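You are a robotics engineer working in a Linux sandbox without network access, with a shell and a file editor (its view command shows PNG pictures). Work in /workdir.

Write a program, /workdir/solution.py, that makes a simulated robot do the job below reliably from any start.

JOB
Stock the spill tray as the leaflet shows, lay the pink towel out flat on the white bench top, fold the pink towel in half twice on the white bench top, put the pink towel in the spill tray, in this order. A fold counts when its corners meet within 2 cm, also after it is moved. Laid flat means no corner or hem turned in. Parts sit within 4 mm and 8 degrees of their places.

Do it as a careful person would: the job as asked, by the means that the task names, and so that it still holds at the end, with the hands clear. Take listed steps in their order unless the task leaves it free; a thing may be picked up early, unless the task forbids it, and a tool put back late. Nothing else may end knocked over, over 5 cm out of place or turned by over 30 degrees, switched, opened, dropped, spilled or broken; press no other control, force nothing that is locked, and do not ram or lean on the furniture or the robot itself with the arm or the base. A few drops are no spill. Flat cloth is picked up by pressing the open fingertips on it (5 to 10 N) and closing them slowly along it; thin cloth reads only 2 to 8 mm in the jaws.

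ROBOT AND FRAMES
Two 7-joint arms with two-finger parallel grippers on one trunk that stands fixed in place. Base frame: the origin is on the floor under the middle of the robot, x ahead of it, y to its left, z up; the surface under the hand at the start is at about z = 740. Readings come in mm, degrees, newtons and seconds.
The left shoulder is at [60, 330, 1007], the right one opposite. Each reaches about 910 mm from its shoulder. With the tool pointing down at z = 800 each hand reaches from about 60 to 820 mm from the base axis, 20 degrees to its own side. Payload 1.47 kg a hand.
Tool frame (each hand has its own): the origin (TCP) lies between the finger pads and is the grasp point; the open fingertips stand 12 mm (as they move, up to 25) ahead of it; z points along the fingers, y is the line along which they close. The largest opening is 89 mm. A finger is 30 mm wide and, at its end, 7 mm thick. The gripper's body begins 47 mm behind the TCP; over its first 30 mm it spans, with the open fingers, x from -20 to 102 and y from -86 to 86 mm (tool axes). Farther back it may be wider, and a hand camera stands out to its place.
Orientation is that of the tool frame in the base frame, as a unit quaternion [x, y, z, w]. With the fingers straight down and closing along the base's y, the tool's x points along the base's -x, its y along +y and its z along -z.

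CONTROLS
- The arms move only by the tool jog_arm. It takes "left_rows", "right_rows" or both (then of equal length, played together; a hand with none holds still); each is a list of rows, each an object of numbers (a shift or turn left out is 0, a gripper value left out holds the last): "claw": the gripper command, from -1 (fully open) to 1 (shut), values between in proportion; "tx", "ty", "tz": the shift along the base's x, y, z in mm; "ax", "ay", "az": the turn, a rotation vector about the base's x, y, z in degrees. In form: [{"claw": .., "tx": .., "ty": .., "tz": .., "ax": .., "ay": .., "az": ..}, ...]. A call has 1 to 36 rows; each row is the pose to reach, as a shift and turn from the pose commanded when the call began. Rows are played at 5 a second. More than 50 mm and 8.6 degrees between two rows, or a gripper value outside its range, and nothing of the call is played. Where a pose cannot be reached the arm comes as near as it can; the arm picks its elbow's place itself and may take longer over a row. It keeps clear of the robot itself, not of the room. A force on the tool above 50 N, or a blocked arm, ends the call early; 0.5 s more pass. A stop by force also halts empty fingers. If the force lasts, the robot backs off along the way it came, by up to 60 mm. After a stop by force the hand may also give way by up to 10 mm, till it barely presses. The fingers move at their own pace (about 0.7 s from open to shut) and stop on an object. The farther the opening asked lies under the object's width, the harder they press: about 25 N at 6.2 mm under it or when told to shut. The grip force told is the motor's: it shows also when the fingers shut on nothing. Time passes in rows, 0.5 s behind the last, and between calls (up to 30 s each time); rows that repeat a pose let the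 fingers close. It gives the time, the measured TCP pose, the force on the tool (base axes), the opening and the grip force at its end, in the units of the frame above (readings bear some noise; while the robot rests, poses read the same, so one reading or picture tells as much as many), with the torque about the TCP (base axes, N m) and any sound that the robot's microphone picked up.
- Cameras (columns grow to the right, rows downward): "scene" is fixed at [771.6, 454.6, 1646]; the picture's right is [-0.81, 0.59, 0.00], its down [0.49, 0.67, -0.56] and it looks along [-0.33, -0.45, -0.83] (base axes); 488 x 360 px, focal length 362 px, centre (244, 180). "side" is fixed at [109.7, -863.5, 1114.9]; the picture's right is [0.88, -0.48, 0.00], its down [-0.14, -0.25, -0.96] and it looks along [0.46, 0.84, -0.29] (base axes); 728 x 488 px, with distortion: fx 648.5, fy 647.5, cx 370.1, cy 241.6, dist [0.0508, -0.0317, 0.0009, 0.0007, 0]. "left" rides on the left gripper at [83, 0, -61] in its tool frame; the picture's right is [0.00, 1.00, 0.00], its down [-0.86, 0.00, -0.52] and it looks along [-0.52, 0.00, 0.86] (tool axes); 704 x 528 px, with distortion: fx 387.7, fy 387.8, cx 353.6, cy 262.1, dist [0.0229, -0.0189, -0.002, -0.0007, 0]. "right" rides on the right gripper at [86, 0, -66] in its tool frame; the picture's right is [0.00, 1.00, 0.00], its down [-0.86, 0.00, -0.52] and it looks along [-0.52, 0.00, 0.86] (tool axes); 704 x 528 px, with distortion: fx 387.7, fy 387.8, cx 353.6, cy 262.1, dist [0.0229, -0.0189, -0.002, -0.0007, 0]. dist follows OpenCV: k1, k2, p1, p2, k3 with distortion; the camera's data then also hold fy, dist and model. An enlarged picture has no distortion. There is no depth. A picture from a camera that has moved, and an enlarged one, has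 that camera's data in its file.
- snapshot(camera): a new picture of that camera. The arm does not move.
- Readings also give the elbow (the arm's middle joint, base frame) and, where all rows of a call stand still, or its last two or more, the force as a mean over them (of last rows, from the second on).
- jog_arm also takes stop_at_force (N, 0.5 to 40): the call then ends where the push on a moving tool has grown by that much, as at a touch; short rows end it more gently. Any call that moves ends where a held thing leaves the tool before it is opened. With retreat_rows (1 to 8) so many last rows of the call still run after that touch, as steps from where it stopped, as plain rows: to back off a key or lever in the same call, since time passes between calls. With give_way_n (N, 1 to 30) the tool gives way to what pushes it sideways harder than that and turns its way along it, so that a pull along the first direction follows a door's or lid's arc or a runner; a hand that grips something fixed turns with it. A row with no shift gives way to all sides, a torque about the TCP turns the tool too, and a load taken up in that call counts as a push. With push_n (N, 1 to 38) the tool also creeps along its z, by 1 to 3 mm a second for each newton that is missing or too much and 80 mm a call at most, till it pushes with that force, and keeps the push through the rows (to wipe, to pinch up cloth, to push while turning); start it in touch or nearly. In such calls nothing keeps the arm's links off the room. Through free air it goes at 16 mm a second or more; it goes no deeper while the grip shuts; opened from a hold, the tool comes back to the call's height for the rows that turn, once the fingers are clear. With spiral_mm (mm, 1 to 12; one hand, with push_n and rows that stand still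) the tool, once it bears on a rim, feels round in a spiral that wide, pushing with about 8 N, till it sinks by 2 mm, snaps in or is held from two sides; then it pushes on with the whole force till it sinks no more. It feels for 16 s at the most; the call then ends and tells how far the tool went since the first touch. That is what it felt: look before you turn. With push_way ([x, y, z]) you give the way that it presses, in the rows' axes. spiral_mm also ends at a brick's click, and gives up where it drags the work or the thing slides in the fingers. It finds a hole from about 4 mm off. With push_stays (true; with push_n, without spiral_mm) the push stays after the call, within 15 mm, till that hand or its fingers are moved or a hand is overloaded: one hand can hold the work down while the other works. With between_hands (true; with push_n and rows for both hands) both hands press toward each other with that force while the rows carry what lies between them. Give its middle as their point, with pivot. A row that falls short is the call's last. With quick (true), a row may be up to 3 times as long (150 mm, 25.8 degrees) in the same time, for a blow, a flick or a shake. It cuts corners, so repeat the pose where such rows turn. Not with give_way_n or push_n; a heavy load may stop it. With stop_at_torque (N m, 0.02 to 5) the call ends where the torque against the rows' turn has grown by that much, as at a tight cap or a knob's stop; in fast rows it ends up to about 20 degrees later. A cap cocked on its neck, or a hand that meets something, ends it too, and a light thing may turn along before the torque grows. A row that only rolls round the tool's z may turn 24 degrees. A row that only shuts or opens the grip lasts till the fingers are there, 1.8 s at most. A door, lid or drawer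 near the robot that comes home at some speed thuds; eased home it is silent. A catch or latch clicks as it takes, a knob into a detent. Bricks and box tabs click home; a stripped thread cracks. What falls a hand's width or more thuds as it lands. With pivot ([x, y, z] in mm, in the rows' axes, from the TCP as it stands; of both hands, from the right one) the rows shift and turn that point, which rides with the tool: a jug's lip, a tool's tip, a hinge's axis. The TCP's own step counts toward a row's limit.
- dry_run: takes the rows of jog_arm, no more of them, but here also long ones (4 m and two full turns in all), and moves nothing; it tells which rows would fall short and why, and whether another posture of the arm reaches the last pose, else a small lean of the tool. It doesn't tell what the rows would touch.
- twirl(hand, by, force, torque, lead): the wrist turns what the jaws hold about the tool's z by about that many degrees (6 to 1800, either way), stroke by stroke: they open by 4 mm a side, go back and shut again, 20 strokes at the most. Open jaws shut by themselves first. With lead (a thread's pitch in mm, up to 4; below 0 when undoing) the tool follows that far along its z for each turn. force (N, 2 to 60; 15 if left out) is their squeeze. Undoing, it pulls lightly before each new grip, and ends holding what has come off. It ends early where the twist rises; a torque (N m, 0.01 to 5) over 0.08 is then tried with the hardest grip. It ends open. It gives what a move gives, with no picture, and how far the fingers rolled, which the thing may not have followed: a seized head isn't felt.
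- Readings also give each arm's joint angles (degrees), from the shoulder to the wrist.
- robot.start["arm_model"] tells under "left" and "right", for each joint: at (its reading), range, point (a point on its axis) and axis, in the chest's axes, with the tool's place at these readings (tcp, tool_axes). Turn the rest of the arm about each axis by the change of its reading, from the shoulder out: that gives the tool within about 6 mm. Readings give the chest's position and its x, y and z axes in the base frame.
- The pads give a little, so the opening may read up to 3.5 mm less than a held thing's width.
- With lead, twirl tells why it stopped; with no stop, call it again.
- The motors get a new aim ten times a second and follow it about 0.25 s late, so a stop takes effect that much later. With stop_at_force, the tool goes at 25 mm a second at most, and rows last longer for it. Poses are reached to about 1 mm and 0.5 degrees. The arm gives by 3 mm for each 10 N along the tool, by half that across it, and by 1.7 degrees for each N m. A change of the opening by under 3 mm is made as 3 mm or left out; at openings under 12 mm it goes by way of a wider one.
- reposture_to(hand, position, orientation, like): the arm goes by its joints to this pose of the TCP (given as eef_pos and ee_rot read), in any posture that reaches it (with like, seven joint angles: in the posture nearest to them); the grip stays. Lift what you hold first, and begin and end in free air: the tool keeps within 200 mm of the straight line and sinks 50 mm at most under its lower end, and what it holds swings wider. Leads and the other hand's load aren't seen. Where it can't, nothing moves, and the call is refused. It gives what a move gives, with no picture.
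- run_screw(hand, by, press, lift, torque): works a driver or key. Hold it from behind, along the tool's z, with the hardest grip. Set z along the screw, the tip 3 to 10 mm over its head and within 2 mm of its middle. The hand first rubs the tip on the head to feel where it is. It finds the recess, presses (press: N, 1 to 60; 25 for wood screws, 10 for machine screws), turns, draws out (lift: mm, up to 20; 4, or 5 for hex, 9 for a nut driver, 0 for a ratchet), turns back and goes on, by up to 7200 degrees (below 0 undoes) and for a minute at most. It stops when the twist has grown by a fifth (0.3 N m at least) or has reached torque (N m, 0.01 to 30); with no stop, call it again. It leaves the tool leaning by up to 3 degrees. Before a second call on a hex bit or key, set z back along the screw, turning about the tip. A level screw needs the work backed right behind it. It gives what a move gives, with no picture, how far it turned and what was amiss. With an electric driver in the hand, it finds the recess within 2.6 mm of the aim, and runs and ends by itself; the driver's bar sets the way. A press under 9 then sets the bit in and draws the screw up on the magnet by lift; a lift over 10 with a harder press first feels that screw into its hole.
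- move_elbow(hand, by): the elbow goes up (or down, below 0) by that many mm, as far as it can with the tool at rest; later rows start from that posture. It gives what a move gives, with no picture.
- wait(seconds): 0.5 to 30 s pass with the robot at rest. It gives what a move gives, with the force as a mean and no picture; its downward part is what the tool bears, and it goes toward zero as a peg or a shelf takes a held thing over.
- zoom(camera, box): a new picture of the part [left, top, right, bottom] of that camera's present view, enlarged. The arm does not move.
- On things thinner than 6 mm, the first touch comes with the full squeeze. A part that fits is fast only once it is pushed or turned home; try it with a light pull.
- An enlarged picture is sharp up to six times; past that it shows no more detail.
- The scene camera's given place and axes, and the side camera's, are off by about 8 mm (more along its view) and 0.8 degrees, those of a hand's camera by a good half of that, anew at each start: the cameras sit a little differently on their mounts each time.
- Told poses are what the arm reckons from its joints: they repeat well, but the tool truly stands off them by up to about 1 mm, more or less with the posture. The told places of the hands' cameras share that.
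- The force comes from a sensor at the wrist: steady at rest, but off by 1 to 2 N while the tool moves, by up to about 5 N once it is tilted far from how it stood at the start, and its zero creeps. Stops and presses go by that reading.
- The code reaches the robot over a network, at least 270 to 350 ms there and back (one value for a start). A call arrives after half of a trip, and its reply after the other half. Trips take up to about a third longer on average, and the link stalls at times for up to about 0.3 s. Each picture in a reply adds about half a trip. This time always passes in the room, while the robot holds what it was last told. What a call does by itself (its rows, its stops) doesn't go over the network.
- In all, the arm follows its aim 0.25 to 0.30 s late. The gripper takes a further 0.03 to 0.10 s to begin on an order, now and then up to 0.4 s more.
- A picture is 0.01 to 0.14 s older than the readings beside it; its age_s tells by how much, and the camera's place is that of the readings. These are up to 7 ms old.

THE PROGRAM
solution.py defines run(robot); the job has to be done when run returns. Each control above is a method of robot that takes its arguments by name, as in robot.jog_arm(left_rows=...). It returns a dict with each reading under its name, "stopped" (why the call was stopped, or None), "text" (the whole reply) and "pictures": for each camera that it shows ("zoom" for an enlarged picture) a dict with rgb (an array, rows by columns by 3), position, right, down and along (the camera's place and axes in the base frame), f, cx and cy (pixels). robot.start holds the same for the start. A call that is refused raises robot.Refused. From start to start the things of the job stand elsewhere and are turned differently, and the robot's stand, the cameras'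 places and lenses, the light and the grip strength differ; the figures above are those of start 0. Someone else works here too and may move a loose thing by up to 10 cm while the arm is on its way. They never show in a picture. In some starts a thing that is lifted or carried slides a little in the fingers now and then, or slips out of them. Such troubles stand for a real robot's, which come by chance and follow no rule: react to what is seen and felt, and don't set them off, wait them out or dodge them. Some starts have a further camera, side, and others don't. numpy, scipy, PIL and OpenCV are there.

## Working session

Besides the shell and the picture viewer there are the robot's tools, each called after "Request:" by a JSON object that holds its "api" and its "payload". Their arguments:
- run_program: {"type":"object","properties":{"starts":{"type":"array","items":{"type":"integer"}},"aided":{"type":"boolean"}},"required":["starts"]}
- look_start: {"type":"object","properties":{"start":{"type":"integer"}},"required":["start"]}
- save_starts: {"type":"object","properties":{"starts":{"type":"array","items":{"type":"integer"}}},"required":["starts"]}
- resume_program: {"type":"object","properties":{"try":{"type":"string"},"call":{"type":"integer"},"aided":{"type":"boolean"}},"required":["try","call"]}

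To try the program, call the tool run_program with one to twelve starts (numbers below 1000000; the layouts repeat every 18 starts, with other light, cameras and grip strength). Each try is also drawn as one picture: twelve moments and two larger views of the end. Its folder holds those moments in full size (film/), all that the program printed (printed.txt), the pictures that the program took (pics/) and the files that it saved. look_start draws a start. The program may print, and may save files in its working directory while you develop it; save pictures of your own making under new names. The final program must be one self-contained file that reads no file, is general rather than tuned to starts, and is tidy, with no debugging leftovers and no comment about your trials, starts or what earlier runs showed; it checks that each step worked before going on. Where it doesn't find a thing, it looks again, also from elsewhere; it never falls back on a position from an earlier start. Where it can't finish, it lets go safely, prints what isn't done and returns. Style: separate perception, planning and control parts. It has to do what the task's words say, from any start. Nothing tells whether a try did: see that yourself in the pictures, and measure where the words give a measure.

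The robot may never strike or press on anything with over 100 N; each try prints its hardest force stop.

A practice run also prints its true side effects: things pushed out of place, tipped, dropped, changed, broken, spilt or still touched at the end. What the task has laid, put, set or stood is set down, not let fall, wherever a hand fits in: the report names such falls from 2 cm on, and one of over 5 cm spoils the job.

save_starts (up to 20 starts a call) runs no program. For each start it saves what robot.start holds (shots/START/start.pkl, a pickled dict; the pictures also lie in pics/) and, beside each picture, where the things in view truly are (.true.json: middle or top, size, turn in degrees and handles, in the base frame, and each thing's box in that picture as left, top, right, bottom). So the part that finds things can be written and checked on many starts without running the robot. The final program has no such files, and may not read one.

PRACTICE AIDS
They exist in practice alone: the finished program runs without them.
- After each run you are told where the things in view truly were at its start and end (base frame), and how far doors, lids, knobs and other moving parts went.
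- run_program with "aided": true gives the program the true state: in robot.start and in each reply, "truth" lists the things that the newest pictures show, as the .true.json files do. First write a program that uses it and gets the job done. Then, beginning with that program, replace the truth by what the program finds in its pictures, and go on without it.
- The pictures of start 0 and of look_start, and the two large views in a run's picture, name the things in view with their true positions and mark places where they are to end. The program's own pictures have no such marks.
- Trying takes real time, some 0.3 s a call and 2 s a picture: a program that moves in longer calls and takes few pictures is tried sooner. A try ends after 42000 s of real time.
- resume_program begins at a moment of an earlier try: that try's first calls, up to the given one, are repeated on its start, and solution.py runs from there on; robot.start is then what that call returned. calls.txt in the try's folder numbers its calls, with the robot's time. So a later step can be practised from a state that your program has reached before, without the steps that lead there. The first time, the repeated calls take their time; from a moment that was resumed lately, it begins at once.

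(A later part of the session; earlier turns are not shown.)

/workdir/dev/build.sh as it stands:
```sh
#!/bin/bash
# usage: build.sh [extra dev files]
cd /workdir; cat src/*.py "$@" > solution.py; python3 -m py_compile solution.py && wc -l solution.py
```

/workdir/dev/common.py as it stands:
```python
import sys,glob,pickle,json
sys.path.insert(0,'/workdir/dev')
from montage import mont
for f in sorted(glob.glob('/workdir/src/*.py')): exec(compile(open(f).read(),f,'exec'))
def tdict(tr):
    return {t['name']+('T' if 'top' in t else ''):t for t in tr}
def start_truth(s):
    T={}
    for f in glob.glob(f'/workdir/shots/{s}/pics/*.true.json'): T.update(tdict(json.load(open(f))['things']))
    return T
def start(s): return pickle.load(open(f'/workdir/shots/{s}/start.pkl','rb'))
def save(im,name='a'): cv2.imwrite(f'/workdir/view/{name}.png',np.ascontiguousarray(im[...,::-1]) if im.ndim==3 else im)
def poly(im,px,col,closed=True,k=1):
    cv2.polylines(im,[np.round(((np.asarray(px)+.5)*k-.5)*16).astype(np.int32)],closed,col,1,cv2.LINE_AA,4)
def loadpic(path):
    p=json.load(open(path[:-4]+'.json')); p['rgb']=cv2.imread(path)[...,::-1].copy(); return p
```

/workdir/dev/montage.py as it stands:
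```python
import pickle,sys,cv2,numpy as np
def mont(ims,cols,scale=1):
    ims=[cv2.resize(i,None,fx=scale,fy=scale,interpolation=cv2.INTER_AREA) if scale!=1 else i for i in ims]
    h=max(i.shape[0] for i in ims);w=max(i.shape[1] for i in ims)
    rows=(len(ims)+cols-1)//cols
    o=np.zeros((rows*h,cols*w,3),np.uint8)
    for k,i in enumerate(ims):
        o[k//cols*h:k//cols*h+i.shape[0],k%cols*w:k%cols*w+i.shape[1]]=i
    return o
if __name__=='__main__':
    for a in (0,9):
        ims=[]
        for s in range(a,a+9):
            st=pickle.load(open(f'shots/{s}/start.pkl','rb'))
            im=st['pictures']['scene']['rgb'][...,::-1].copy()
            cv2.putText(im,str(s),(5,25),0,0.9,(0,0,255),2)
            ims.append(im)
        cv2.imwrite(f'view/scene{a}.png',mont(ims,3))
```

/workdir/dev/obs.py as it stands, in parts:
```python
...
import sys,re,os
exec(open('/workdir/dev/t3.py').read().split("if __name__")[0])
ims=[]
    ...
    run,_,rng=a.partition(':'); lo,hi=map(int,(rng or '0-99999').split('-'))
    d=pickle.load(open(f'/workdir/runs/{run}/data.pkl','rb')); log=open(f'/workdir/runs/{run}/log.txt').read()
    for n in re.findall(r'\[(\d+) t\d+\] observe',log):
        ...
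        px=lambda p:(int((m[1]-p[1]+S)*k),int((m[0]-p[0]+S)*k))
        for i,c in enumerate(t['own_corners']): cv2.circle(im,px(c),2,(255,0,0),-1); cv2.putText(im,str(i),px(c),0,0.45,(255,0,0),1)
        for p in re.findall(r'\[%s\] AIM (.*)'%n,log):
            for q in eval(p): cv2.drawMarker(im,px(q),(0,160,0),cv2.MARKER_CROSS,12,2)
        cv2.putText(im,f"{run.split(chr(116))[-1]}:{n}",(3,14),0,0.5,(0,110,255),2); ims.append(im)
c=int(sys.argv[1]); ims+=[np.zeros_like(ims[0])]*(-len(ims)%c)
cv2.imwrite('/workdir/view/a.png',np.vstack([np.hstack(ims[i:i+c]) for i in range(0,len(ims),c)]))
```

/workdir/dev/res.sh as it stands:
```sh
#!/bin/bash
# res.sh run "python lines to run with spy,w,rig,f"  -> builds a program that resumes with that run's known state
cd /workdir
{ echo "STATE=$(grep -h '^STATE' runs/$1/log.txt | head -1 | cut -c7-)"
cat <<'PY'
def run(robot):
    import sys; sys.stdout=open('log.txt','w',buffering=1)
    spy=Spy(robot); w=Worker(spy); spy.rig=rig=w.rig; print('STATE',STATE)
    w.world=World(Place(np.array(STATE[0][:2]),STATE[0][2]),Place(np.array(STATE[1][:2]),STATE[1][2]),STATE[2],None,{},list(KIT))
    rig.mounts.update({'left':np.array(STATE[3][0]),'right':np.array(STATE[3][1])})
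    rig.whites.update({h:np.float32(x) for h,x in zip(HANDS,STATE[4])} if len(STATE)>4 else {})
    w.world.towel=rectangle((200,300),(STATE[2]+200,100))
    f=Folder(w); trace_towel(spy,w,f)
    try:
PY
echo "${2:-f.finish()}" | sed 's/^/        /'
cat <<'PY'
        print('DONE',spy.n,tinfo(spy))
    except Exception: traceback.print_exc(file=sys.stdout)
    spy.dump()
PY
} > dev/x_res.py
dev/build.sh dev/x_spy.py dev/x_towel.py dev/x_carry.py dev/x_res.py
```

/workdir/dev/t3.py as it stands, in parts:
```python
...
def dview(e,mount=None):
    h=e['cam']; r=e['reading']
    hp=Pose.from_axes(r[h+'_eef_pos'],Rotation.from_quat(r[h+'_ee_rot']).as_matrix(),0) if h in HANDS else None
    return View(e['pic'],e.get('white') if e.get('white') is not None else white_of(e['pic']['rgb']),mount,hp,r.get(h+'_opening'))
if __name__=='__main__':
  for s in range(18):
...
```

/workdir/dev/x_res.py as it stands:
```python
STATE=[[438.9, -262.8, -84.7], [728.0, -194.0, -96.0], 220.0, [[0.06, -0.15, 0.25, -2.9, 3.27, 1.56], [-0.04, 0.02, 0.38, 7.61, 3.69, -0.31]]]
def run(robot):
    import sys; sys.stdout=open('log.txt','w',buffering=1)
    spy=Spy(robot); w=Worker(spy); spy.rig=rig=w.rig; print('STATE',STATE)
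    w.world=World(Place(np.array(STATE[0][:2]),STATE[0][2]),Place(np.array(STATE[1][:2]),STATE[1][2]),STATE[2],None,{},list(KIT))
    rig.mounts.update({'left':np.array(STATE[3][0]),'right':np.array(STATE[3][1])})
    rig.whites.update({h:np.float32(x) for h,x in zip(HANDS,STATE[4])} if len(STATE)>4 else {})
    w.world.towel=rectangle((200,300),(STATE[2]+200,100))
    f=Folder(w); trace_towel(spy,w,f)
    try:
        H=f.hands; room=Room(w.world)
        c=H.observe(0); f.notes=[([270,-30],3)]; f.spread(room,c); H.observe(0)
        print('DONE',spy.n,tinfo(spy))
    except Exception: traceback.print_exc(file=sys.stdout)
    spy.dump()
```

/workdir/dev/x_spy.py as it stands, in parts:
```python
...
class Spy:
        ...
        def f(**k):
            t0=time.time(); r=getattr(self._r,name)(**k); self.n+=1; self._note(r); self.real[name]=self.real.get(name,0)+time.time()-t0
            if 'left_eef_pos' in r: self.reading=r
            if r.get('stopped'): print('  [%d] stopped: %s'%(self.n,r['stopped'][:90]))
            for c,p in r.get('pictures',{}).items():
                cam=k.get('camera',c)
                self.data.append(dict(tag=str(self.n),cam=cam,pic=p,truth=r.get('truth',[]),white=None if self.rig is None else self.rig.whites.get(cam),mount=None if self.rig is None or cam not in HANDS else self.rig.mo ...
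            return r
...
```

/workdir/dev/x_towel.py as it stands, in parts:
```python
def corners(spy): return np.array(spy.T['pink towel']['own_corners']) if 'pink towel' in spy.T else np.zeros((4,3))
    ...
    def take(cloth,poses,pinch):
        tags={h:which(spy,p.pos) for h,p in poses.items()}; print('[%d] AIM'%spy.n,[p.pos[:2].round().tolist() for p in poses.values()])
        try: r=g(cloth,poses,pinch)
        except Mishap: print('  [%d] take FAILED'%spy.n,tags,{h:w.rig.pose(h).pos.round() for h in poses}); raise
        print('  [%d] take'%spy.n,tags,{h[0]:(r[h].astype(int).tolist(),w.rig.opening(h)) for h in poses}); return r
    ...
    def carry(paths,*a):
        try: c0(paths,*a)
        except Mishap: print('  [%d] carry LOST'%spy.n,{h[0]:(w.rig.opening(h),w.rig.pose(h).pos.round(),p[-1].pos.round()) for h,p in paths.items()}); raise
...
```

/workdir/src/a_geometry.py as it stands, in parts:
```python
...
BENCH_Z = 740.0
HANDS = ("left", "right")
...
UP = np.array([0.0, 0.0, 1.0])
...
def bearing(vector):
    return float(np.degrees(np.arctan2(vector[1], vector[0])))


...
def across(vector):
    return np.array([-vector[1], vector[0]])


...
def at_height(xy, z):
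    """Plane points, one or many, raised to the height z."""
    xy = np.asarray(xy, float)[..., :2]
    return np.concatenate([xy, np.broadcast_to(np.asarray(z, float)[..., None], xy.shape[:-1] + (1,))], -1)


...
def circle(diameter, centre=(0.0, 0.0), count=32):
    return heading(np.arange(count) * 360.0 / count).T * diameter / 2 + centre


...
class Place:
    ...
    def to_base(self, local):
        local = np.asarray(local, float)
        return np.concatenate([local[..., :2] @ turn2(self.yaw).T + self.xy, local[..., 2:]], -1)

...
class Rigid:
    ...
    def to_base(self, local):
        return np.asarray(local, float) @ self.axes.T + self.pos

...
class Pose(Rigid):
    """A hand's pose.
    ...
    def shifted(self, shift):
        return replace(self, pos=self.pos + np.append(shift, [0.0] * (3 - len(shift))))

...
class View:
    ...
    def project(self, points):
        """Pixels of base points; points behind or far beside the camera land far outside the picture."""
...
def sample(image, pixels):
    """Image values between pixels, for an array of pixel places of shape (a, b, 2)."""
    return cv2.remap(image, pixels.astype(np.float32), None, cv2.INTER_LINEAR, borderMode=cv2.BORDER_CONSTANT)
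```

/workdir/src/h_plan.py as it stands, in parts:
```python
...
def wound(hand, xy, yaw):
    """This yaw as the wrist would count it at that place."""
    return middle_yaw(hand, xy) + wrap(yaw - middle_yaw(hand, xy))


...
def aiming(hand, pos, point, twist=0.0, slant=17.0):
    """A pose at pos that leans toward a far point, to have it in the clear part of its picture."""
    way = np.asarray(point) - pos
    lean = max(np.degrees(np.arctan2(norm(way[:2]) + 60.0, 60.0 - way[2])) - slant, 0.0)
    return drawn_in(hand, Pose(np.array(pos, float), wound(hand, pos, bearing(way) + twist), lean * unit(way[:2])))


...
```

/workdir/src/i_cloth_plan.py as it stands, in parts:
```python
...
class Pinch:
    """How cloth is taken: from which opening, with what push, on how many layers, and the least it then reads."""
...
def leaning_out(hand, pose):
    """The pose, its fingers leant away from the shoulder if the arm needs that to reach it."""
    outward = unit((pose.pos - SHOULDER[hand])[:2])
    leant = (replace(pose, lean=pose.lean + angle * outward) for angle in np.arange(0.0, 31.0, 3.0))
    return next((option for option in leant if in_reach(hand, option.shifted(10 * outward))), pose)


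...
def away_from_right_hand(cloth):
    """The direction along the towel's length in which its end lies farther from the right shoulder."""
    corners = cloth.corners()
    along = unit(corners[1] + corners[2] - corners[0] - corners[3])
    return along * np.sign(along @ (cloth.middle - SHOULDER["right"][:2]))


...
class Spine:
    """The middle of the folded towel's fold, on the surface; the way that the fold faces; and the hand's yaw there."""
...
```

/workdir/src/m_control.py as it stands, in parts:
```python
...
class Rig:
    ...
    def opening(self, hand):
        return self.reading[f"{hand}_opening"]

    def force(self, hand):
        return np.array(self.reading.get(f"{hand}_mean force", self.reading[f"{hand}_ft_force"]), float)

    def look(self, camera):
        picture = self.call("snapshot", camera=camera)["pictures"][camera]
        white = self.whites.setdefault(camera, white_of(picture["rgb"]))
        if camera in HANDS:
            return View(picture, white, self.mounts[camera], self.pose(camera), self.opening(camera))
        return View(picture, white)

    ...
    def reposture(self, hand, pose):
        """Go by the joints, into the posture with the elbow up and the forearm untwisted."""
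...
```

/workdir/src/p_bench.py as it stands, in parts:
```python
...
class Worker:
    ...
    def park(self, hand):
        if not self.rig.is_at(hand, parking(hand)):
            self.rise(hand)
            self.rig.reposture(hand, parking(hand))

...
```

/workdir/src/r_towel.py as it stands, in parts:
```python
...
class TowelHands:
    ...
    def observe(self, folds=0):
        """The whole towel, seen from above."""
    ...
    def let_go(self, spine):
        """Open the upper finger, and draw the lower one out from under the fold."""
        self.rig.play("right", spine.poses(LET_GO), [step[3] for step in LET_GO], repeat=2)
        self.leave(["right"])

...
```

```bash
cd /workdir; python dev/sq.py '048_*'; cat src/a_geometry.py | head -150
```

```text
0: @203:.34 TRAIL @216:.35 [3@19 1@20] s418+ @254:.58 TRAIL @271:.40 TRAIL @288:.52 [3@17 1@33] s424- @320:.60 [2@20 1@39] s240+ @339:1.00(m14,10,6 d2.1) [2@15 0@19] s442+ @373:.59 [2@19 3@21] s329+ @395:.54 TRAIL @412:.42 [0@16 2@18] s424- @444:.51 [0@15 3@14] s237- @464:.92 [2@20 3@18] s333+ @485:1.01(m4,10,4 d1.6) [1@18 0@19] 
   @500 f1 381,136,376,134 m7,9,6 [[11,6],[-2,2]] [3@49] 
   @513 f2 173,128,191,138 m19,6,2 [[2,-1],[2,-7],[-12,2]] scoop11.7 <run_path>.Trouble: the towel would not lie as it should
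1: @196:.35 TRAIL @213:.59 [3@13 1@17] s442+ @247:.59 [0@19 1@12] s442+ @281:.60 [0@19 1@13] s338+ @302:1.01(m4,7,3 d2.6) [3@17 2@13] s340- @323:1.02(m4,10,0 d2.8) [3@16 2@15] s334- @343:1.01(m4,11,3 d2.7) TRAIL @360:.75 [3@17 1@16] s442- @394:.59 [3@11 2@20] s333+ @416:.54 TRAIL @433:.35 TRAIL @452:.41 [0@29 2@17] s422- @484:.60 [0@17 2@17] s442- @518:.57 [0@17 1@20] s331+ @540:.57 TRAIL <run_path>.Trouble: the towel would not lie as it should
2: @222:.31 TRAIL @239:.51 TRAIL @256:.37 [0@13 2@18] s395- @285:.43 TRAIL @304:.44 [2@84 0@44] s351+ @328:.53 TRAIL @345:.40 [0@21 2@17] s424- @377:.52 [0@18 1@18] s331+ @397:1.00(m6,13,5 d3.0) [0@18 1@17] s334+ @417:1.02(m3,10,6 d3.3) [0@17 1@18] s334+ @437:1.02(m2,9,4 d2.3) [0@17 1@18] s332+ @457:1.02(m3,10,1 d2.5) [0@18 1@17] s333+ @477:1.02(m2,10,1 d2.4) TRAIL @494:.42 [1@10 0@17] s290- @521:.99(m23,16,4 d3.8) [2@19 3@16] s331+ <run_path>.Trouble: the towel would not lie as it should
3: @183:.35 TRAIL @200:.55 TRAIL @217:.45 TRAIL @234:.47 TRAIL @253:.43 TRAIL @270:.35 TRAIL @287:.48 TRAIL @304:.49 [3@13 2@33] s406+ @334:.69 TRAIL @351:.52 TRAIL @370:.43 TRAIL @387:.45 TRAIL @406:.42 TRAIL @423:.41 TRAIL @442:.35 TRAIL <run_path>.Trouble: the towel would not lie as it should
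4: @203:.39 [3@17 2@17] s334- @232:1.02(m1,9,3 d2.2) [0@19 1@20] s334+ @252:1.02(m2,10,6 d1.7) [0@19 1@18] s334+ @272:1.02(m2,10,3 d1.9) [0@18 1@18] s334+ @292:1.01(m6,12,5 d1.5) [0@18 1@18] s339+ @313:1.01(m3,10,4 d1.9) [0@17 1@19] s334+ @333:1.01(m2,10,4 d1.9) [0@18 1@19] s333+ @353:1.01(m4,10,2 d1.9) TRAIL @370:.51 TRAIL @389:.45 [3@15 2@15] s323- @411:1.00(m6,15,1 d2.0) [0@18 1@20] s334+ @431:1.02(m1,8,5 d1.4) [0@18 1@19] s334+ @451:1.02(m2,8,5 d1.7) [0@19 1@19] s334+ @471:1.02(m2,7,6 d1.8) [0@18 2@15] s442+ @505:.59 [3@20 2@15] s334+ <run_path>.Trouble: the towel would not lie as it should
5: @174:.30 TRAIL @191:.44 TRAIL @210:.37 [0@42 2@23] s304- @231:.52 [0@58 2@16] s415- @262:.50 TRAIL @279:.47 [1@17 3@41] s406- @309:.58 TRAIL @326:.30 [0@19 2@17] s433- @359:.58 [0@15 1@20] s442+ @393:.58 [0@15 1@21] s341+ @416:.57 TRAIL @433:.37 [2@14 0@20] s378+ @458:.68 [1@11 0@21] s397- @485:.65 TRAIL @502:.40 [1@21 0@15] s269+ <run_path>.Trouble: the towel would not lie as it should
6: @164:.33 TRAIL @181:.34 TRAIL @198:.38 TRAIL @215:.47 TRAIL @232:.40 [0@18 2@88] s369- @258:.67 TRAIL @275:.39 TRAIL @292:.52 [0@31 2@14] s370- @318:.66 TRAIL @335:.58 [3@21 1@61] s424- @367:.61 [0@21 1@18] s333+ @387:1.02(m6,11,9 d2.3) [0@19 1@19] s339+ @408:1.02(m5,10,8 d2.6) [0@20 1@19] s330+ @428:1.02(m2,10,4 d2.6) [0@20 1@18] s330+ @448:1.02(m2,11,3 d2.3) [0@20 1@19] s331+ <run_path>.Trouble: the towel would not lie as it should
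7: @185:.34 TRAIL @202:.56 TRAIL @219:.45 TRAIL @236:.40 [2@6 0@29] s424- @268:.62 [2@39 3@17] s343+ @289:1.00(m14,13,13 d2.4) [3@20 2@24] 
   @304 f1 379,135,371,146 m8,7,1 [[17,8],[1,7]] [0@36] 
   @317 f2 185,126,185,134 m16,5,3 [[7,2],[14,-12],[-65,-20]] scoop14.8 
   @335 f2 183,120,177,124 m22,8,17 [[7,-4],[11,-22],[-6,-8]]well-14[-9.-5.] DONE
8:
9: @164:.31 TRAIL @181:.41 TRAIL @198:.50 [0@25 2@4] s424- @230:.50 [0@20 2@6] s442- @264:.42 [0@19 2@8] s442- @298:.45 [0@21 2@12] s442- @332:.44 TRAIL @349:.39 [3@21 2@14] s312+ @370:.98(m19,13,3 d2.7) [3@22 2@18] s325+ @389:1.01(m6,11,2 d2.1) [2@19 3@24] 
   @404 f1 380,136,374,136 m5,6,3 [[12,4],[7,0]] [1@41] 
   @417 f2 182,140,184,137 m10,7,3 [[0,8],[0,7],[-81,-5]] scoop10.9 
   @435 f2 187,123,178,123 m19,10,7 [[9,-4],[-3,-7],[-16,-5]]well-11[11.-1.] DONE
10: @219:.32 TRAIL @236:.52 TRAIL @253:.48 TRAIL @270:.43 TRAIL @289:.45 [3@20 2@13] s323- @315:.86 [0@16 1@17] s333+ @335:1.02(m2,8,1 d1.4) [1@19 0@19] 
   @350 f1 375,140,378,136 m5,6,4 [[13,5],[12,0]] [2@43] 
   @363 f2 184,124,185,136 m18,6,4 [[0,11],[6,-2],[-7,-15]] scoop11.2 
   @382 f2 179,125,190,128 m17,5,1 [[12,-2],[-2,-10],[-13,-14]]well-9[-15.-2.] DONE
11: @167:.29 TRAIL @184:.35 TRAIL @201:.37 TRAIL @220:.49 [1@21 3@17] s441+ @253:.58 [2@22 3@18] s325+ @274:.54 TRAIL @291:.47 FAIL[2@16 3@21] @303:.47 [2@18 3@20] s331+ @323:.95(m29,29,9 d1.9) [1@14 3@19] LOSTl @341:.99(m13,10,10 d1.0) [1@19 0@17] 
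   @356 f1 377,138,379,134 m7,5,1 [[0,3],[7,-1]] [0@60] 
   @369 f2 195,119,172,135 m23,16,12 [[-1,-9],[13,3],[-10,6]] scoop10.9 
   @388 f2 155,138,163,114 m37,19,9 [[-20,-18],[0,-18],[20,-4]]well-6[11.-10.] ZeroDivisionError: division by zero
"""Stock the spill tray, spread the pink towel, fold it twice and put it in the tray.

Parts: geometry, perception, planning, control, and the job that ties them together.
Units are mm, degrees and newtons, in the robot's base frame.
"""
import itertools
from dataclasses import dataclass, field, replace

import cv2
import numpy as np
from scipy import ndimage
from scipy.optimize import least_squares
from scipy.spatial import ConvexHull, cKDTree
from scipy.spatial.transform import Rotation

# ======================================================================================
# Geometry
# ======================================================================================

BENCH_Z = 740.0
HANDS = ("left", "right")
SIDE = {"left": 1.0, "right": -1.0}
OTHER = {"left": "right", "right": "left"}
FINGERS_DOWN = np.diag([-1.0, 1.0, -1.0])
UP = np.array([0.0, 0.0, 1.0])


class Trouble(Exception):
    """A step could not be done."""


def heading(degrees):
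    return np.array([np.cos(np.radians(degrees)), np.sin(np.radians(degrees))])


def bearing(vector):
    return float(np.degrees(np.arctan2(vector[1], vector[0])))


def wrap(angle, period=360.0):
    return (angle + period / 2) % period - period / 2


def norm(vector):
    return float(np.linalg.norm(vector))


def unit(vector):
    return np.asarray(vector, float) / max(norm(vector), 1e-9)


def across(vector):
    return np.array([-vector[1], vector[0]])


def turn2(degrees):
    c, s = heading(degrees)
    return np.array([[c, -s], [s, c]])


def turn3(rotvec_degrees):
    return Rotation.from_rotvec(np.radians(rotvec_degrees)).as_matrix()


def turn_onto(first, second):
    """The smallest turn that takes one direction onto another."""
    axis = np.cross(first, second)
    return turn3(unit(axis) * np.degrees(np.arctan2(norm(axis), first @ second)))


def at_height(xy, z):
    """Plane points, one or many, raised to the height z."""
    xy = np.asarray(xy, float)[..., :2]
    return np.concatenate([xy, np.broadcast_to(np.asarray(z, float)[..., None], xy.shape[:-1] + (1,))], -1)


def rectangle(size, centre=(0.0, 0.0)):
    return np.array([[-1, -1], [1, -1], [1, 1], [-1, 1]]) * np.asarray(size, float) / 2 + centre


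def circle(diameter, centre=(0.0, 0.0), count=32):
    return heading(np.arange(count) * 360.0 / count).T * diameter / 2 + centre


def outside_by(polygon, points):
    """Signed distance of plane points from a convex, anticlockwise polygon (below 0 inside)."""
    points = np.atleast_2d(points)[:, :2]
    edges = np.roll(polygon, -1, 0) - polygon
    offsets = points[:, None] - polygon[None]
    share = np.clip((offsets * edges).sum(-1) / np.maximum((edges ** 2).sum(-1), 1e-9), 0, 1)
    distance = np.linalg.norm(offsets - share[..., None] * edges, axis=-1).min(1)
    inside = (edges[:, 0] * offsets[..., 1] - edges[:, 1] * offsets[..., 0] >= 0).all(1)
    return np.where(inside, -distance, distance)


@dataclass(frozen=True)
class Place:
    """Where a thing stands on the bench."""
    xy: np.ndarray
    yaw: float = 0.0

    def to_base(self, local):
        local = np.asarray(local, float)
        return np.concatenate([local[..., :2] @ turn2(self.yaw).T + self.xy, local[..., 2:]], -1)

    def to_local(self, points):
        points = np.asarray(points, float)
        return np.concatenate([(points[..., :2] - self.xy) @ turn2(self.yaw), points[..., 2:]], -1)


class Rigid:
    """Something with a place, pos, and its own axes, the columns of axes."""

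    def to_base(self, local):
        return np.asarray(local, float) @ self.axes.T + self.pos

    def to_local(self, points):
        return (np.asarray(points, float) - self.pos) @ self.axes

    def relative(self, frame):
        return Frame(self.to_local(frame.pos), self.axes.T @ frame.axes)

    def carrying(self, frame):
        return Frame(self.to_base(frame.pos), self.axes @ frame.axes)


@dataclass(frozen=True)
class Frame(Rigid):
    """An item's pose, in the base frame or a hand's: pos is its foot, and its z runs to its top."""
    pos: np.ndarray
    axes: np.ndarray

    @property
    def is_upright(self):
        return self.axes[2, 2] > 0.9

    @property
    def yaw(self):
        return bearing(self.axes[:, 0 if self.is_upright else 2])


@dataclass(frozen=True)
class Pose(Rigid):
    """A hand's pose.

    yaw is the way its camera faces, counted without wrapping as the wrist winds up; lean is
    the level direction that the fingers are swung toward, its length being the angle.
    """
    pos: np.ndarray
    yaw: float
```

```bash
cd /workdir; ls; ls runs | awk -F_ '{print $1}' | uniq | tr '\n' ' '; cat dev/x_carry_old.py | head -110; sed -n 60,115p src/b_things.py
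```

```text
__pycache__
dev
pics
runs
shots
solution.py
src
src_old
start0
view
002 003 004 005 006 007 008 009 010 011 012 013 014 015 016 017 018 019 020 021 022 023 024 025 026 027 028 029 030 031 032 033 034 035 036 037 038 039 040 041 042 043 044 045 046 047 048 def leant(pose,way,along,side,z,lean,roll=0):
    p=replace(pose,lean=lean*way+roll*across(way)); anchor=pose.pos-28*UP+at_height(along*way+side*across(way),z)
    return replace(p,pos=anchor-28*p.axes[:,2])
def carry_exp(spy,w,f,lay,lift=((0,0,25,8),(-12,0,70,24),(-35,0,130,30),(-35,0,180,30)),aside=-10,inset=26,opening=80,twist=0,finish=None,left=(),right=()):
    rig=w.rig; H=f.hands; way=np.array([0.,-1]); f.fold_ways=[np.array([1.,0]),way]; w.world.towel=rectangle((130,190),(470,52)); pinch=replace(PILE_PINCH,opening=opening)
    cloth=H.observe(2); corners=cloth.side_facing(way); way=unit(corners[0]+corners[1]-corners[2]-corners[3])
    spot=cloth.edge_near((corners[0]+corners[1])/2,way)-inset*way+aside*across(way)
    pose=Pose(at_height(spot,pinch.z),wound('right',spot,bearing(-way)+twist))
    H.take(cloth,{'right':pose},pinch); u=way
    rig.reposture('left',aiming('left',np.array([490.,370,880]),np.array([500.,60,830]),0,12))
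    def st(tag,cams):
        for c in cams: rig.look(c)
        c=corners_(spy); c=c[np.argsort(c[:,2])]; A=np.array([u,across(u)]).T; an=rig.pose('right').to_base([0,0,28.])
        print('  [%d]'%spy.n,tag,rig.opening('right'),rig.force('right')[2],'top',spy.T['pink towel']['top_z'],'corners',np.c_[(c[:,:2]-an[:2])@A,c[:,2]-743].round().astype(int).tolist())
    H.carry({'right':[leant(pose,way,*p) for p in lift]},100)
    u=np.array([1.,0]); goal=Pose(at_height([590,40],pinch.z),pose.yaw+90); todo=[]
    for k,p in enumerate(lay):
        todo.append(leant(goal,u,*p)); cams=['left']*(k in left)+['right']*(k in right)
        if cams or k==len(lay)-1: H.carry({'right':todo},100); todo=[]; st(str(p),cams)
    (finish or (lambda:H.smooth_down(['right'],opening,4.)))(); st('left',['left','right'])
    w.world.towel=rectangle((190,130),(520,40)); f.fold_ways[1]=u; H.observe(2)
corners_=corners
def tray_exp(spy,w,f,stops,flip=False):
    rig=w.rig; H=f.hands; way=np.array([0.,-1]); f.fold_ways=[np.array([1.,0]),way]; w.world.towel=rectangle((130,190),(470,52))
    cloth=H.observe(2); pose,up,on=into_tray(Room(w.world),cloth,*f.fold_ways)
    u=unit((on[-1].pos-on[-4].pos)[:2]); T=heading(w.world.tray.yaw); u=T*np.sign(T@u)
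    sh=H.take(cloth,{'right':pose},PILE_PINCH)['right']
    rig.reposture('left',aiming('left',np.array([330.,130,900]),np.array([400.,-270,830]),0,12))
    def st(tag):
        rig.look('left'); snap(rig,rig.pose('right').pos-[0,0,55],105,('scene',))
        c=corners(spy); c=c[np.argsort(c[:,2])]; A=np.array([u,across(u)]).T; an=rig.pose('right').to_base([0,0,28.])
        print('  [%d]'%spy.n,tag,rig.opening('right'),rig.force('right')[2],'top',spy.T['pink towel']['top_z'],'corners',np.c_[(c[:,:2]-an[:2])@A,c[:,2]-747].round().astype(int).tolist())
    path=[p.shifted(sh) for p in up]+on; n=len(path)-len(PILE_LAY); last=0
    for k in stops:
        H.carry({'right':path[last:n+k+1]},100); last=n+k+1; st(str(PILE_LAY[k]))
    w.world.towel=w.world.well; H.smooth_down(['right'],PILE_PINCH.opening,4.); H.observe(2)
def spine_exp(spy,w,f,lay,lift=((0,0,25,10),(-15,0,70,35),(-30,0,130,55)),aside=0,inset=58,opening=80,push=3.,left=(),end=-1,shift=0.5,press=9.):
    rig=w.rig; H=f.hands; way=np.array([0.,-1]); f.fold_ways=[np.array([1.,0]),way]; w.world.towel=rectangle((130,190),(470,52)); pinch=replace(PILE_PINCH,opening=opening,push=press,least=7)
    cloth=H.observe(2); corners=cloth.side_facing(end*way); way=unit(corners[0]+corners[1]-corners[2]-corners[3])
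    spot=cloth.edge_near((corners[0]+corners[1])/2,way)-inset*way+aside*np.array([1.,0])
    pose=Pose(at_height(spot,pinch.z),wound('right',spot,bearing(way)+90*end+(180 if end>0 else 0)))
    H.take(cloth,{'right':pose},pinch); u=way
    def st(tag,cams):
        for c in cams: rig.look(c)
        c=corners_(spy); c=c[np.argsort(c[:,2])]; A=np.array([u,across(u)]).T; an=rig.pose('right').to_base([0,0,28.])
        print('  [%d]'%spy.n,tag,rig.opening('right'),rig.force('right')[2],'top',spy.T['pink towel']['top_z'],'corners',np.c_[(c[:,:2]-an[:2])@A,c[:,2]-743].round().astype(int).tolist())
    st('pinched',['right'])
    H.carry({'right':[leant(pose,way,*p) for p in lift]},100)
    rig.reposture('left',aiming('left',np.array([490.,400,880]),np.array([500.,60,810]),0,12))
    u=np.array([1.,0]); goal=Pose(at_height([560,40],pinch.z),pose.yaw+wrap(-bearing(way))); todo=[]
    for k,p in enumerate(lay):
        todo.append(leant(goal,u,*p)); cams=['left']*(k in left)
        if cams or k==len(lay)-1: H.carry({'right':todo},100); todo=[]; st(str(p),cams)
    o0=rig.opening('right'); os_=[o0-8]*3+list(np.linspace(o0+8,opening,10))
    rig.call('jog_arm',right_rows=[{'claw':claw_for(o),'tx':float(shift*max(o-o0,0))} for o in os_],**({'push_n':push} if push else {}))
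    H.leave(['right']); st('left',['left'])
    w.world.towel=rectangle((190,130),(520,40)); f.fold_ways[1]=end*u; H.observe(2)
def tray2(spy,w,f,lay,lift=((0,0,25,8),(-12,0,70,24),(-35,0,130,30),(-35,0,180,30)),aside=-4,inset=26,opening=76,goal_aside=-8,finish=None,right=()):
    rig=w.rig; H=f.hands; way=np.array([0.,-1]); f.fold_ways=[np.array([1.,0]),way]; w.world.towel=rectangle((130,190),(470,52)); pinch=replace(PILE_PINCH,opening=opening)
    cloth=H.observe(2); corners=cloth.side_facing(way); way=unit(corners[0]+corners[1]-corners[2]-corners[3])
    spot=cloth.edge_near((corners[0]+corners[1])/2,way)-inset*way+aside*across(way)
    pose=Pose(at_height(spot,pinch.z),wound('right',spot,bearing(-way)))
    H.take(cloth,{'right':pose},pinch); u=heading(w.world.tray.yaw)
    def st(tag,cams):
        for c in cams: rig.look(c)
        c=corners_(spy); c=c[np.argsort(c[:,2])]; A=np.array([u,across(u)]).T; an=rig.pose('right').to_base([0,0,28.])
        print('  [%d]'%spy.n,tag,rig.opening('right'),rig.force('right')[2],'top',spy.T['pink towel']['top_z'],'corners',np.c_[(c[:,:2]-an[:2])@A,c[:,2]-747].round().astype(int).tolist())
    xy=w.world.tray.to_base(np.array(WELL_CENTRE))+64*u+goal_aside*across(u)
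    goal=Pose(at_height(xy,pinch.z+4),pose.yaw+wrap(bearing(u)-bearing(way))); todo=[leant(pose,way,*p) for p in lift]
    for k,p in enumerate(lay):
        todo.append(leant(goal,u,*p[:5]))
        if k in right or len(p)>5 or k==len(lay)-1 or len(lay[k+1])>5:
            rig.follow({'right':todo},100 if k<4 else 55,openings={'right':p[5] if len(p)>5 else None}); todo=[]
            if k in right: st(str(p),['right'])
    (finish or (lambda:H.smooth_down(['right'],opening,4.)))()
    w.world.towel=w.world.well; H.observe(2)
def jaw(yaw,u,P,o,lean):
    """pose whose lower pad's tip is at P; lean>0 swings the fingers toward the body (-u)"""
    p=Pose(np.zeros(3),yaw,-lean*u); fv=p.axes[:,2]; n=at_height(-u*np.cos(np.radians(lean)),np.sin(np.radians(lean)))
    return replace(p,pos=np.array(P,float)-fingertip_lead(o)*fv+o/2*n)
def scoop(spy,w,hand,edge,u,yaw,d=14,phi=38,o0=62,level=BENCH_Z,st=None):
    rig=w.rig; z=level+1+7*np.sin(np.radians(phi)); P=lambda a,up=0:at_height(edge-a*u,z+up)
    w.park(OTHER[hand]); w.swing_over(hand,jaw(yaw,u,P(-15,60),o0,phi))
    rig.move(hand,jaw(yaw,u,P(-15,60),o0,phi),opening=o0); rig.move(hand,jaw(yaw,u,P(-15),o0,phi),jaw(yaw,u,P(d),o0,phi),speed=40); st('under',[hand])
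    s=rig.pose(hand); os_=list(np.arange(o0-4,11,-4))+[10,10]
    rows=[rig.row(s,jaw(yaw,u,P(d,0.5),o,phi),o if o>10 else 0) for o in os_ for _ in range(2)]
    rig.call('jog_arm',**{hand+'_rows':rows}); st('closed',[hand]); return P(d)
def scoop_exp(spy,w,f,lay,lift=((0,25,30),(-25,90,5),(-70,170,-25),(-70,200,-30)),hand='left',**k):
    rig=w.rig; H=f.hands; way=np.array([0.,-1]); f.fold_ways=[np.array([1.,0]),way]; w.world.towel=rectangle((130,190),(470,52))
    cloth=H.observe(2); c=cloth.side_facing(-way); u=unit(c[0]+c[1]-c[2]-c[3]); edge=cloth.edge_near((c[0]+c[1])/2,u); yaw=wound(hand,edge,bearing(u)+90)
    def st(tag,cams):
        for c in cams: rig.look(c)
        c=corners_(spy); c=c[np.argsort(c[:,2])]; A=np.array([u,across(u)]).T; an=rig.pose(hand).to_base([0,0,25.])
        print('  [%d]'%spy.n,tag,rig.opening(hand),rig.force(hand)[2],'top',spy.T['pink towel']['top_z'],'corners',np.c_[(c[:,:2]-an[:2])@A,c[:,2]-743].round().astype(int).tolist())
    P=scoop(spy,w,hand,edge,u,yaw,st=st,**k); at=lambda P,a,z,l:jaw(yaw,u,P+at_height(a*u,z),10,l)
    rig.follow({hand:[at(P,*p) for p in lift]},80); st('up',[hand])
    rig.reposture('right',aiming('right',np.array([200.,-130,900]),np.array([470.,70,800]),0,22)); st('up',['right'])
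    for p in lay: rig.follow({hand:[at(P,*p)]},80); st(str(p),['right'])
    rig.open_slowly([hand],45); st('open',['right']); rig.move(hand,rig.pose(hand).shifted([*(25*u),15]),speed=60); H.leave([hand],20*u); st('left',['right']); H.observe(2)
TRAY_TOP = BENCH_Z + 32.0
TRAY_FLOOR = BENCH_Z + 4.0
POCKET_Y = 98.5
POCKET_PLAY = 3.0
WELL_CENTRE = (0.0, -34.5)
WELL_SIZE = (240.0, 191.0)


def pocket_outline(item):
    return cross_section([side + POCKET_PLAY for side in item.size], (item.pocket_x, POCKET_Y))


LEAFLET_FOOT = (420.0, 193.0)
LEAFLET_BOARD = 300.0
LEAFLET_SLOPE = 62.0
LEAFLET_PICTURES = [(along, up) for along in (-152.0, -51.0, 50.0, 151.0) for up in (55.0, 186.0)]


def on_leaflet(spots):
    """Points of the leaflet's board, given along it and up it, in the leaflet's own frame."""
    spots = np.asarray(spots, float)
    run, rise = heading(LEAFLET_SLOPE)
    return np.stack([spots[:, 0], spots[:, 1] * run - LEAFLET_FOOT[1] / 2, BENCH_Z + spots[:, 1] * rise], -1)


def leaflet_solid():
    board = on_leaflet(rectangle((LEAFLET_FOOT[0], LEAFLET_BOARD), (0, LEAFLET_BOARD / 2)))
    return np.vstack([board, at_height(rectangle(LEAFLET_FOOT), BENCH_Z)])


def prism(outline, low, high):
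    return np.vstack([at_height(outline, low), at_height(outline, high)])


def item_body(item):
    """The corners of an item below its neck, in its own frame."""
    return prism(cross_section(item.size), 0.0, item.tinted_from - NECK if item.tinted_from else item.height)


def item_solid(item, tinted=False):
    """The corners of an item, or of its coloured part, in its own frame."""
    coloured = prism(cross_section(item.tinted_size), item.tinted_from, item.height)
    return coloured if tinted or not item.tinted_from else np.vstack([item_body(item), coloured])


def item_middle(item, frame):
    return frame.to_base(item.height / 2 * UP)


def resting(item, xy, axes, level=BENCH_Z):
    """The item turned to these axes, with its middle over xy and its lowest point at that level."""
    lowest = (item_solid(item) @ axes[2]).min()
    return Frame(at_height(xy - item.height / 2 * axes[:2, 2], level - lowest), axes)


def tray_solid(tray, grow=0.0):
```

```bash
cd /workdir; K=1.0 python - <<'E'
import sys,re,os
exec(open('/workdir/dev/t3.py').read().split("if __name__")[0])
ims=[]
for run,n in [('048_start0',513),('048_start7',317),('048_start9',417),('048_start10',363),('048_start11',369),('048_start7',335),('048_start9',435),('048_start10',382)]:
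    d=pickle.load(open(f'/workdir/runs/{run}/data.pkl','rb'))
    e=[x for x in d if int(x['tag'])<=int(n) and x['cam'] in HANDS][-1]; v=dview(e,e['mount']); t=tdict(e['truth']).get('pink towel')
    m=np.array(t['centre'][:2]); S=125; k=1.3; g=np.arange(-S,S,1/k); X,Y=np.meshgrid(-g,-g,indexing='ij')
    P=np.stack([X+m[0],Y+m[1],np.full(X.shape,760.)],-1); im=sample(v.rgb,v.project(P))[...,::-1].copy()
    im=np.clip((im.astype(float)-40)*1.35,0,255).astype(np.uint8)
    px=lambda p:(int((m[1]-p[1]+S)*k),int((m[0]-p[0]+S)*k))
    for i,c in enumerate(t['own_corners']): cv2.circle(im,px(c),2,(255,0,0),-1); cv2.putText(im,'%d'%(c[2]-743),px(c),0,0.35,(255,0,0),1)
    cv2.putText(im,f"{run.split(chr(116))[-1]}:{n}",(3,14),0,0.5,(0,110,255),2); ims.append(im)
cv2.imwrite('/workdir/view/a.png',np.vstack([np.hstack(ims[i:i+4]) for i in range(0,len(ims),4)]))
E
```

```text
(no output)
```

View /workdir/view/a.png

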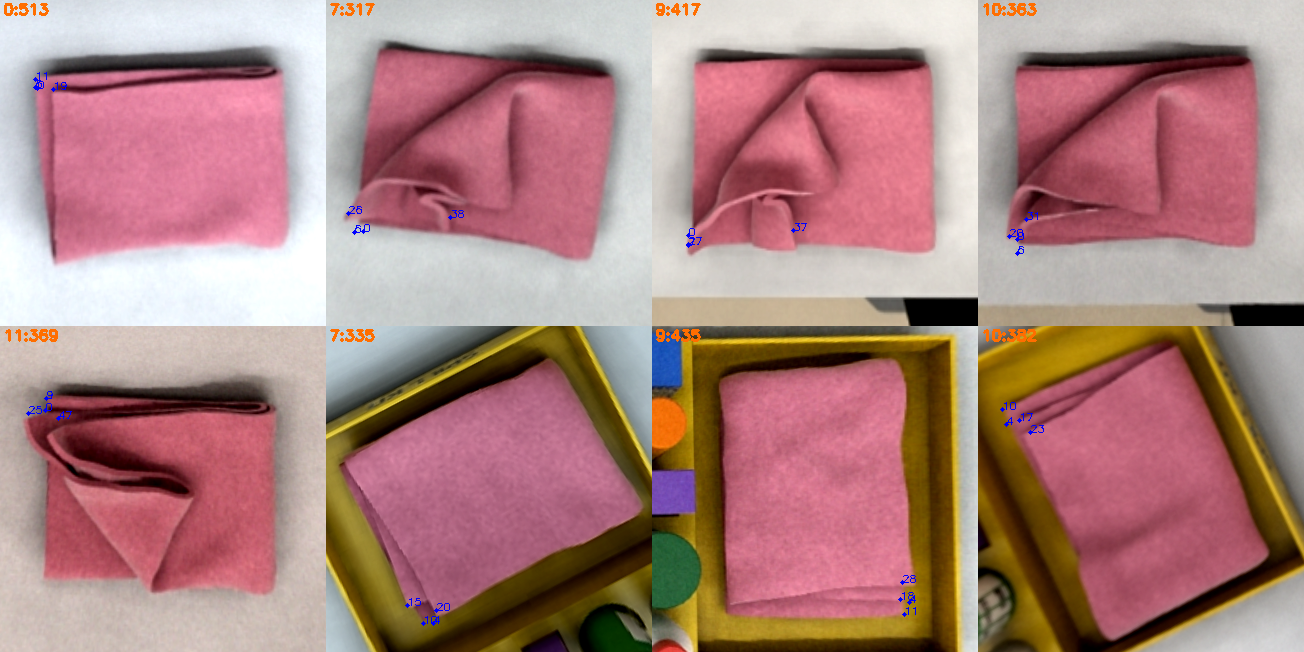

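```bash
cd /workdir; grep -h '^STATE' runs/048_start{7,9,10,11}/log.txt | cut -c1-80; grep -A3 '\[404 t' runs/048_start9/log.txt | cut -c1-250; grep -A3 '\[304 t' runs/048_start7/log.txt | cut -c1-250
cat > dev/x_carry.py <<'E'
def cst(spy,rig,hand,u,tag,cams=()):
    for c in cams: rig.look(c)
    c=corners(spy); A=np.array([u,across(u)]).T; an=rig.pose(hand).to_base([0,0,25.])
    print('  [%d]'%spy.n,tag,rig.opening(hand),rig.force(hand)[2],'top',spy.T['pink towel']['top_z'],'corners',np.c_[(c[:,:2]-an[:2])@A,c[:,2]-743].round().astype(int).tolist())
def mid_exp(spy,w,f,opening=60,push=9.,along=0,aside=0,lay=((-150,200,0),(-130,170,5),(-90,135,12),(-60,95,15),(-35,50,15),(-22,22,15),(-16,8,15)),watch=True,least=7):
    rig=w.rig; H=f.hands; cloth=H.observe(1); u=-away_from_right_hand(cloth); mid=cloth.corners().mean(0)
    pinch=Pinch(opening,push,2,least); xy=mid+along*u+aside*across(u)
    pose=Pose(at_height(xy,pinch.z),wound('right',xy,bearing(u)-90))
    H.take(cloth,{'right':pose},pinch); cst(spy,rig,'right',u,'pinched',['right'])
    H.carry({'right':[leaning_out('right',pose.shifted(z*UP)) for z in (60,130,210)]},100)
    if watch:
        side=rig.pose('right').pos+at_height(-260*u,0)+[60,0,-40]
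        rig.reposture('left',aiming('left',side,rig.pose('right').pos-110*UP,0,12)); cst(spy,rig,'right',u,'hang',['left'])
        w.park('left')
    goal=Spine(at_height(mid+40*u,BENCH_Z),u,pose.yaw)
    H.carry({'right':[leaning_out('right',goal.pose(*p,10)) for p in lay]},70); cst(spy,rig,'right',u,'laid',['right'])
    H.let_go(goal); f.fold_ways[1]=-u; return H.observe(2)
E
dev/res.sh 048_start7 "f.fold_ways[0]=np.array([-1.,0]); w.world.towel=rectangle((130,380),(400,130))
mid_exp(spy,w,f)"
```

```text
STATE [[535.0, -371.8, 117.0], [864.0, -362.0, -90.0], 320.0, [[-0.43, -0.21, -0
STATE [[577.4, -311.0, 1.0], [900.0, -266.0, -84.0], 318.0, [[0.02, 0.38, -0.23,
STATE [[550.7, -401.3, 25.6], [872.0, -298.0, -94.0], 320.0, [[-0.03, 0.05, 0.72
STATE [[464.1, -402.3, -168.6], [768.0, -202.0, -90.0], 216.0, [[-0.17, -0.2, 0.
  [404 t894] observe f1 cover 0.51 mid [438 138] ang 0 sides [380 136 374 136] mis [5 6 3] dbt 2.0 | open 0.52 top 757 z[0, 0, 8, 11] d01,12,23,30,02,13 [377, 12, 373, 7, 373, 377] REL [[12, 4], [7, 0]]
[404] AIM [[423.0, -49.0]]
  [409] press {'l': (9.2, np.float64(771.0), np.float64(5.23))}
  [409] take {'left': '1@41'} {'l': ([4, 3], 9.2)}
  [304 t692] observe f1 cover 0.51 mid [463 157] ang -5 sides [379 135 371 146] mis [8 7 1] dbt 2.4 | open 0.51 top 757 z[2, 0, 7, 14] d01,12,23,30,02,13 [371, 7, 369, 18, 378, 362] REL [[17, 8], [1, 7]]
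[304] AIM [[425.0, -28.0]]
  [309] press {'l': (8.1, np.float64(771.2), np.float64(4.76))}
  [309] take {'left': '0@36'} {'l': ([0, -3], 8.1)}
2474 solution.py
```

Request:
{"api": "resume_program", "payload": {"try": "048_start7", "call": 304, "aided": true}}

```text
start 7: the program ran to its end; ended at 749 s after 24 calls; force stops 0; side effects: none; picture: runs/049_start7/film.png
truly, at the start (base frame, mm): spill tray middle [535.0, -371.0, 756.0], turned 117.0 degrees; disinfectant bottle middle [429.0, 226.0, 796.0], turned 31.0 degrees; absorbent shaker middle [671.0, 198.0, 785.0], turned -61.0 degrees; glove pack middle [837.0, 176.0, 782.0], turned -168.0 degrees; waste bag roll middle [572.0, -154.0, 787.0], turned -56.0 degrees; wipe pack middle [577.0, 311.0, 777.0], turned -154.0 degrees; pink towel middle [522.0, 19.0, 760.0], its own corners [[540.0, 43.0, 743.0], [610.0, -70.0, 743.0], [456.0, -109.0, 743.0], [522.0, 76.0, 806.0]], 33% lying open; white bench top top [678.0, -130.0, 740.0], turned -90.0 degrees; spill tray top [565.0, -355.0, 744.0], turned 117.0 degrees
truly, at the end (base frame, mm): spill tray middle [535.0, -371.0, 756.0], turned 117.0 degrees; disinfectant bottle middle [491.0, -500.0, 800.0], turned 89.0 degrees; absorbent shaker middle [465.0, -451.0, 789.0], turned -5.0 degrees; glove pack middle [444.0, -408.0, 786.0], turned -63.0 degrees; waste bag roll middle [424.0, -371.0, 791.0], turned -45.0 degrees; wipe pack middle [404.0, -330.0, 781.0], turned -63.0 degrees; pink towel middle [468.0, 189.0, 753.0], its own corners [[438.0, 270.0, 743.0], [424.0, 295.0, 743.0], [414.0, 301.0, 746.0], [430.0, 248.0, 742.0]], 27% lying open; white bench top top [678.0, -130.0, 740.0], turned -90.0 degrees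; spill tray top [565.0, -355.0, 744.0], turned 117.0 degrees
```

```bash
cd /workdir; cat runs/049_start7/log.txt | cut -c1-260; cat dev/show.py; python - <<'E'
import pickle
print([(e['tag'],e['cam']) for e in pickle.load(open('/workdir/runs/049_start7/data.pkl','rb'))])
E
```

```text
STATE [[535.0, -371.8, 117.0], [864.0, -362.0, -90.0], 320.0, [[-0.43, -0.21, -0.13, 4.46, -2.06, 2.08], [-0.13, 0.37, -0.1, 6.16, 5.11, -5.77]], [[0.998, 1.01, 0.993], [0.942, 1.01, 1.047]]]
  [4 t694] observe f1 cover 0.51 mid [464 157] ang -6 sides [378 136 372 141] mis [7 6 1] dbt 2.9 | open 0.52 top 757 z[1, 0, 7, 14] d01,12,23,30,02,13 [370, 8, 370, 15, 378, 362] REL [[13, 9], [1, 8]]
[4] AIM [[462.0, 158.0]]
  [10] press {'r': (9.2, np.float64(771.5), np.float64(7.38))}
  [10] take {'right': '1@191'} {'r': ([-2, 0], 9.2)}
  [11] pinched 9.2 7.38 top 776.0 corners [[168, -51, 1], [-156, -65, 0], [-162, -66, 7], [160, -66, 14]]
  [14] hang 8.9 -0.6 top 972.0 corners [[8, -45, 29], [7, -62, 44], [-27, -64, 46], [31, -54, 47]]
  [18] laid 8.9 9.2 top 790.0 corners [[-112, -39, 0], [-135, -56, 0], [-139, -66, 3], [-90, -43, -1]]
  [20 t740] let_go 
  [24 t748] observe f2 cover 0.26 mid [467 191] ang -10 sides [192 126 187 131] mis [16 16 11] dbt 6.2 | open 0.27 top 776 z[0, 0, 3, -1] d01,12,23,30,02,13 [28, 11, 55, 23, 39, 47] REL [[23, -5], [46, 11], [51, 22]]
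DONE 24 open 0.27 top 776 z[0, 0, 3, -1] d01,12,23,30,02,13 [28, 11, 55, 23, 39, 47]
REAL 145 {'jog_arm': 110, 'snapshot': 13, 'reposture_to': 22} 7 pics
"""show.py cols scale run:tag,tag ..."""
import sys;sys.path.insert(0,'/workdir/dev')
from montage import *
ims=[]
for a in sys.argv[3:]:
    run,tags=a.split(':'); d=pickle.load(open(f'/workdir/runs/{run}/data.pkl','rb')); es=[]
    for t in tags.split(','):
        if '-' in t: lo,hi=map(int,t.split('-')); es+=[x for x in d if lo<=int(x['tag'])<=hi]
        else: es+=[x for x in d if int(x['tag'])>=int(t)][:1]
    for e in es:
        im=e['pic']['rgb'][...,::-1].copy(); cv2.putText(im,f"{run[-7:]} {e['tag']} {e['cam']}",(5,25),0,0.8,(0,0,255),2); ims.append(im)
cv2.imwrite('/workdir/view/a.png',mont(ims,int(sys.argv[1]),float(sys.argv[2])))
[('2', 'left'), ('4', 'left'), ('8', 'right'), ('11', 'right'), ('14', 'left'), ('18', 'right'), ('24', 'left')]
```

```bash
cd /workdir; python dev/show.py 2 0.8 049_start7:11,14,18,24
```

```text
(no output)
```

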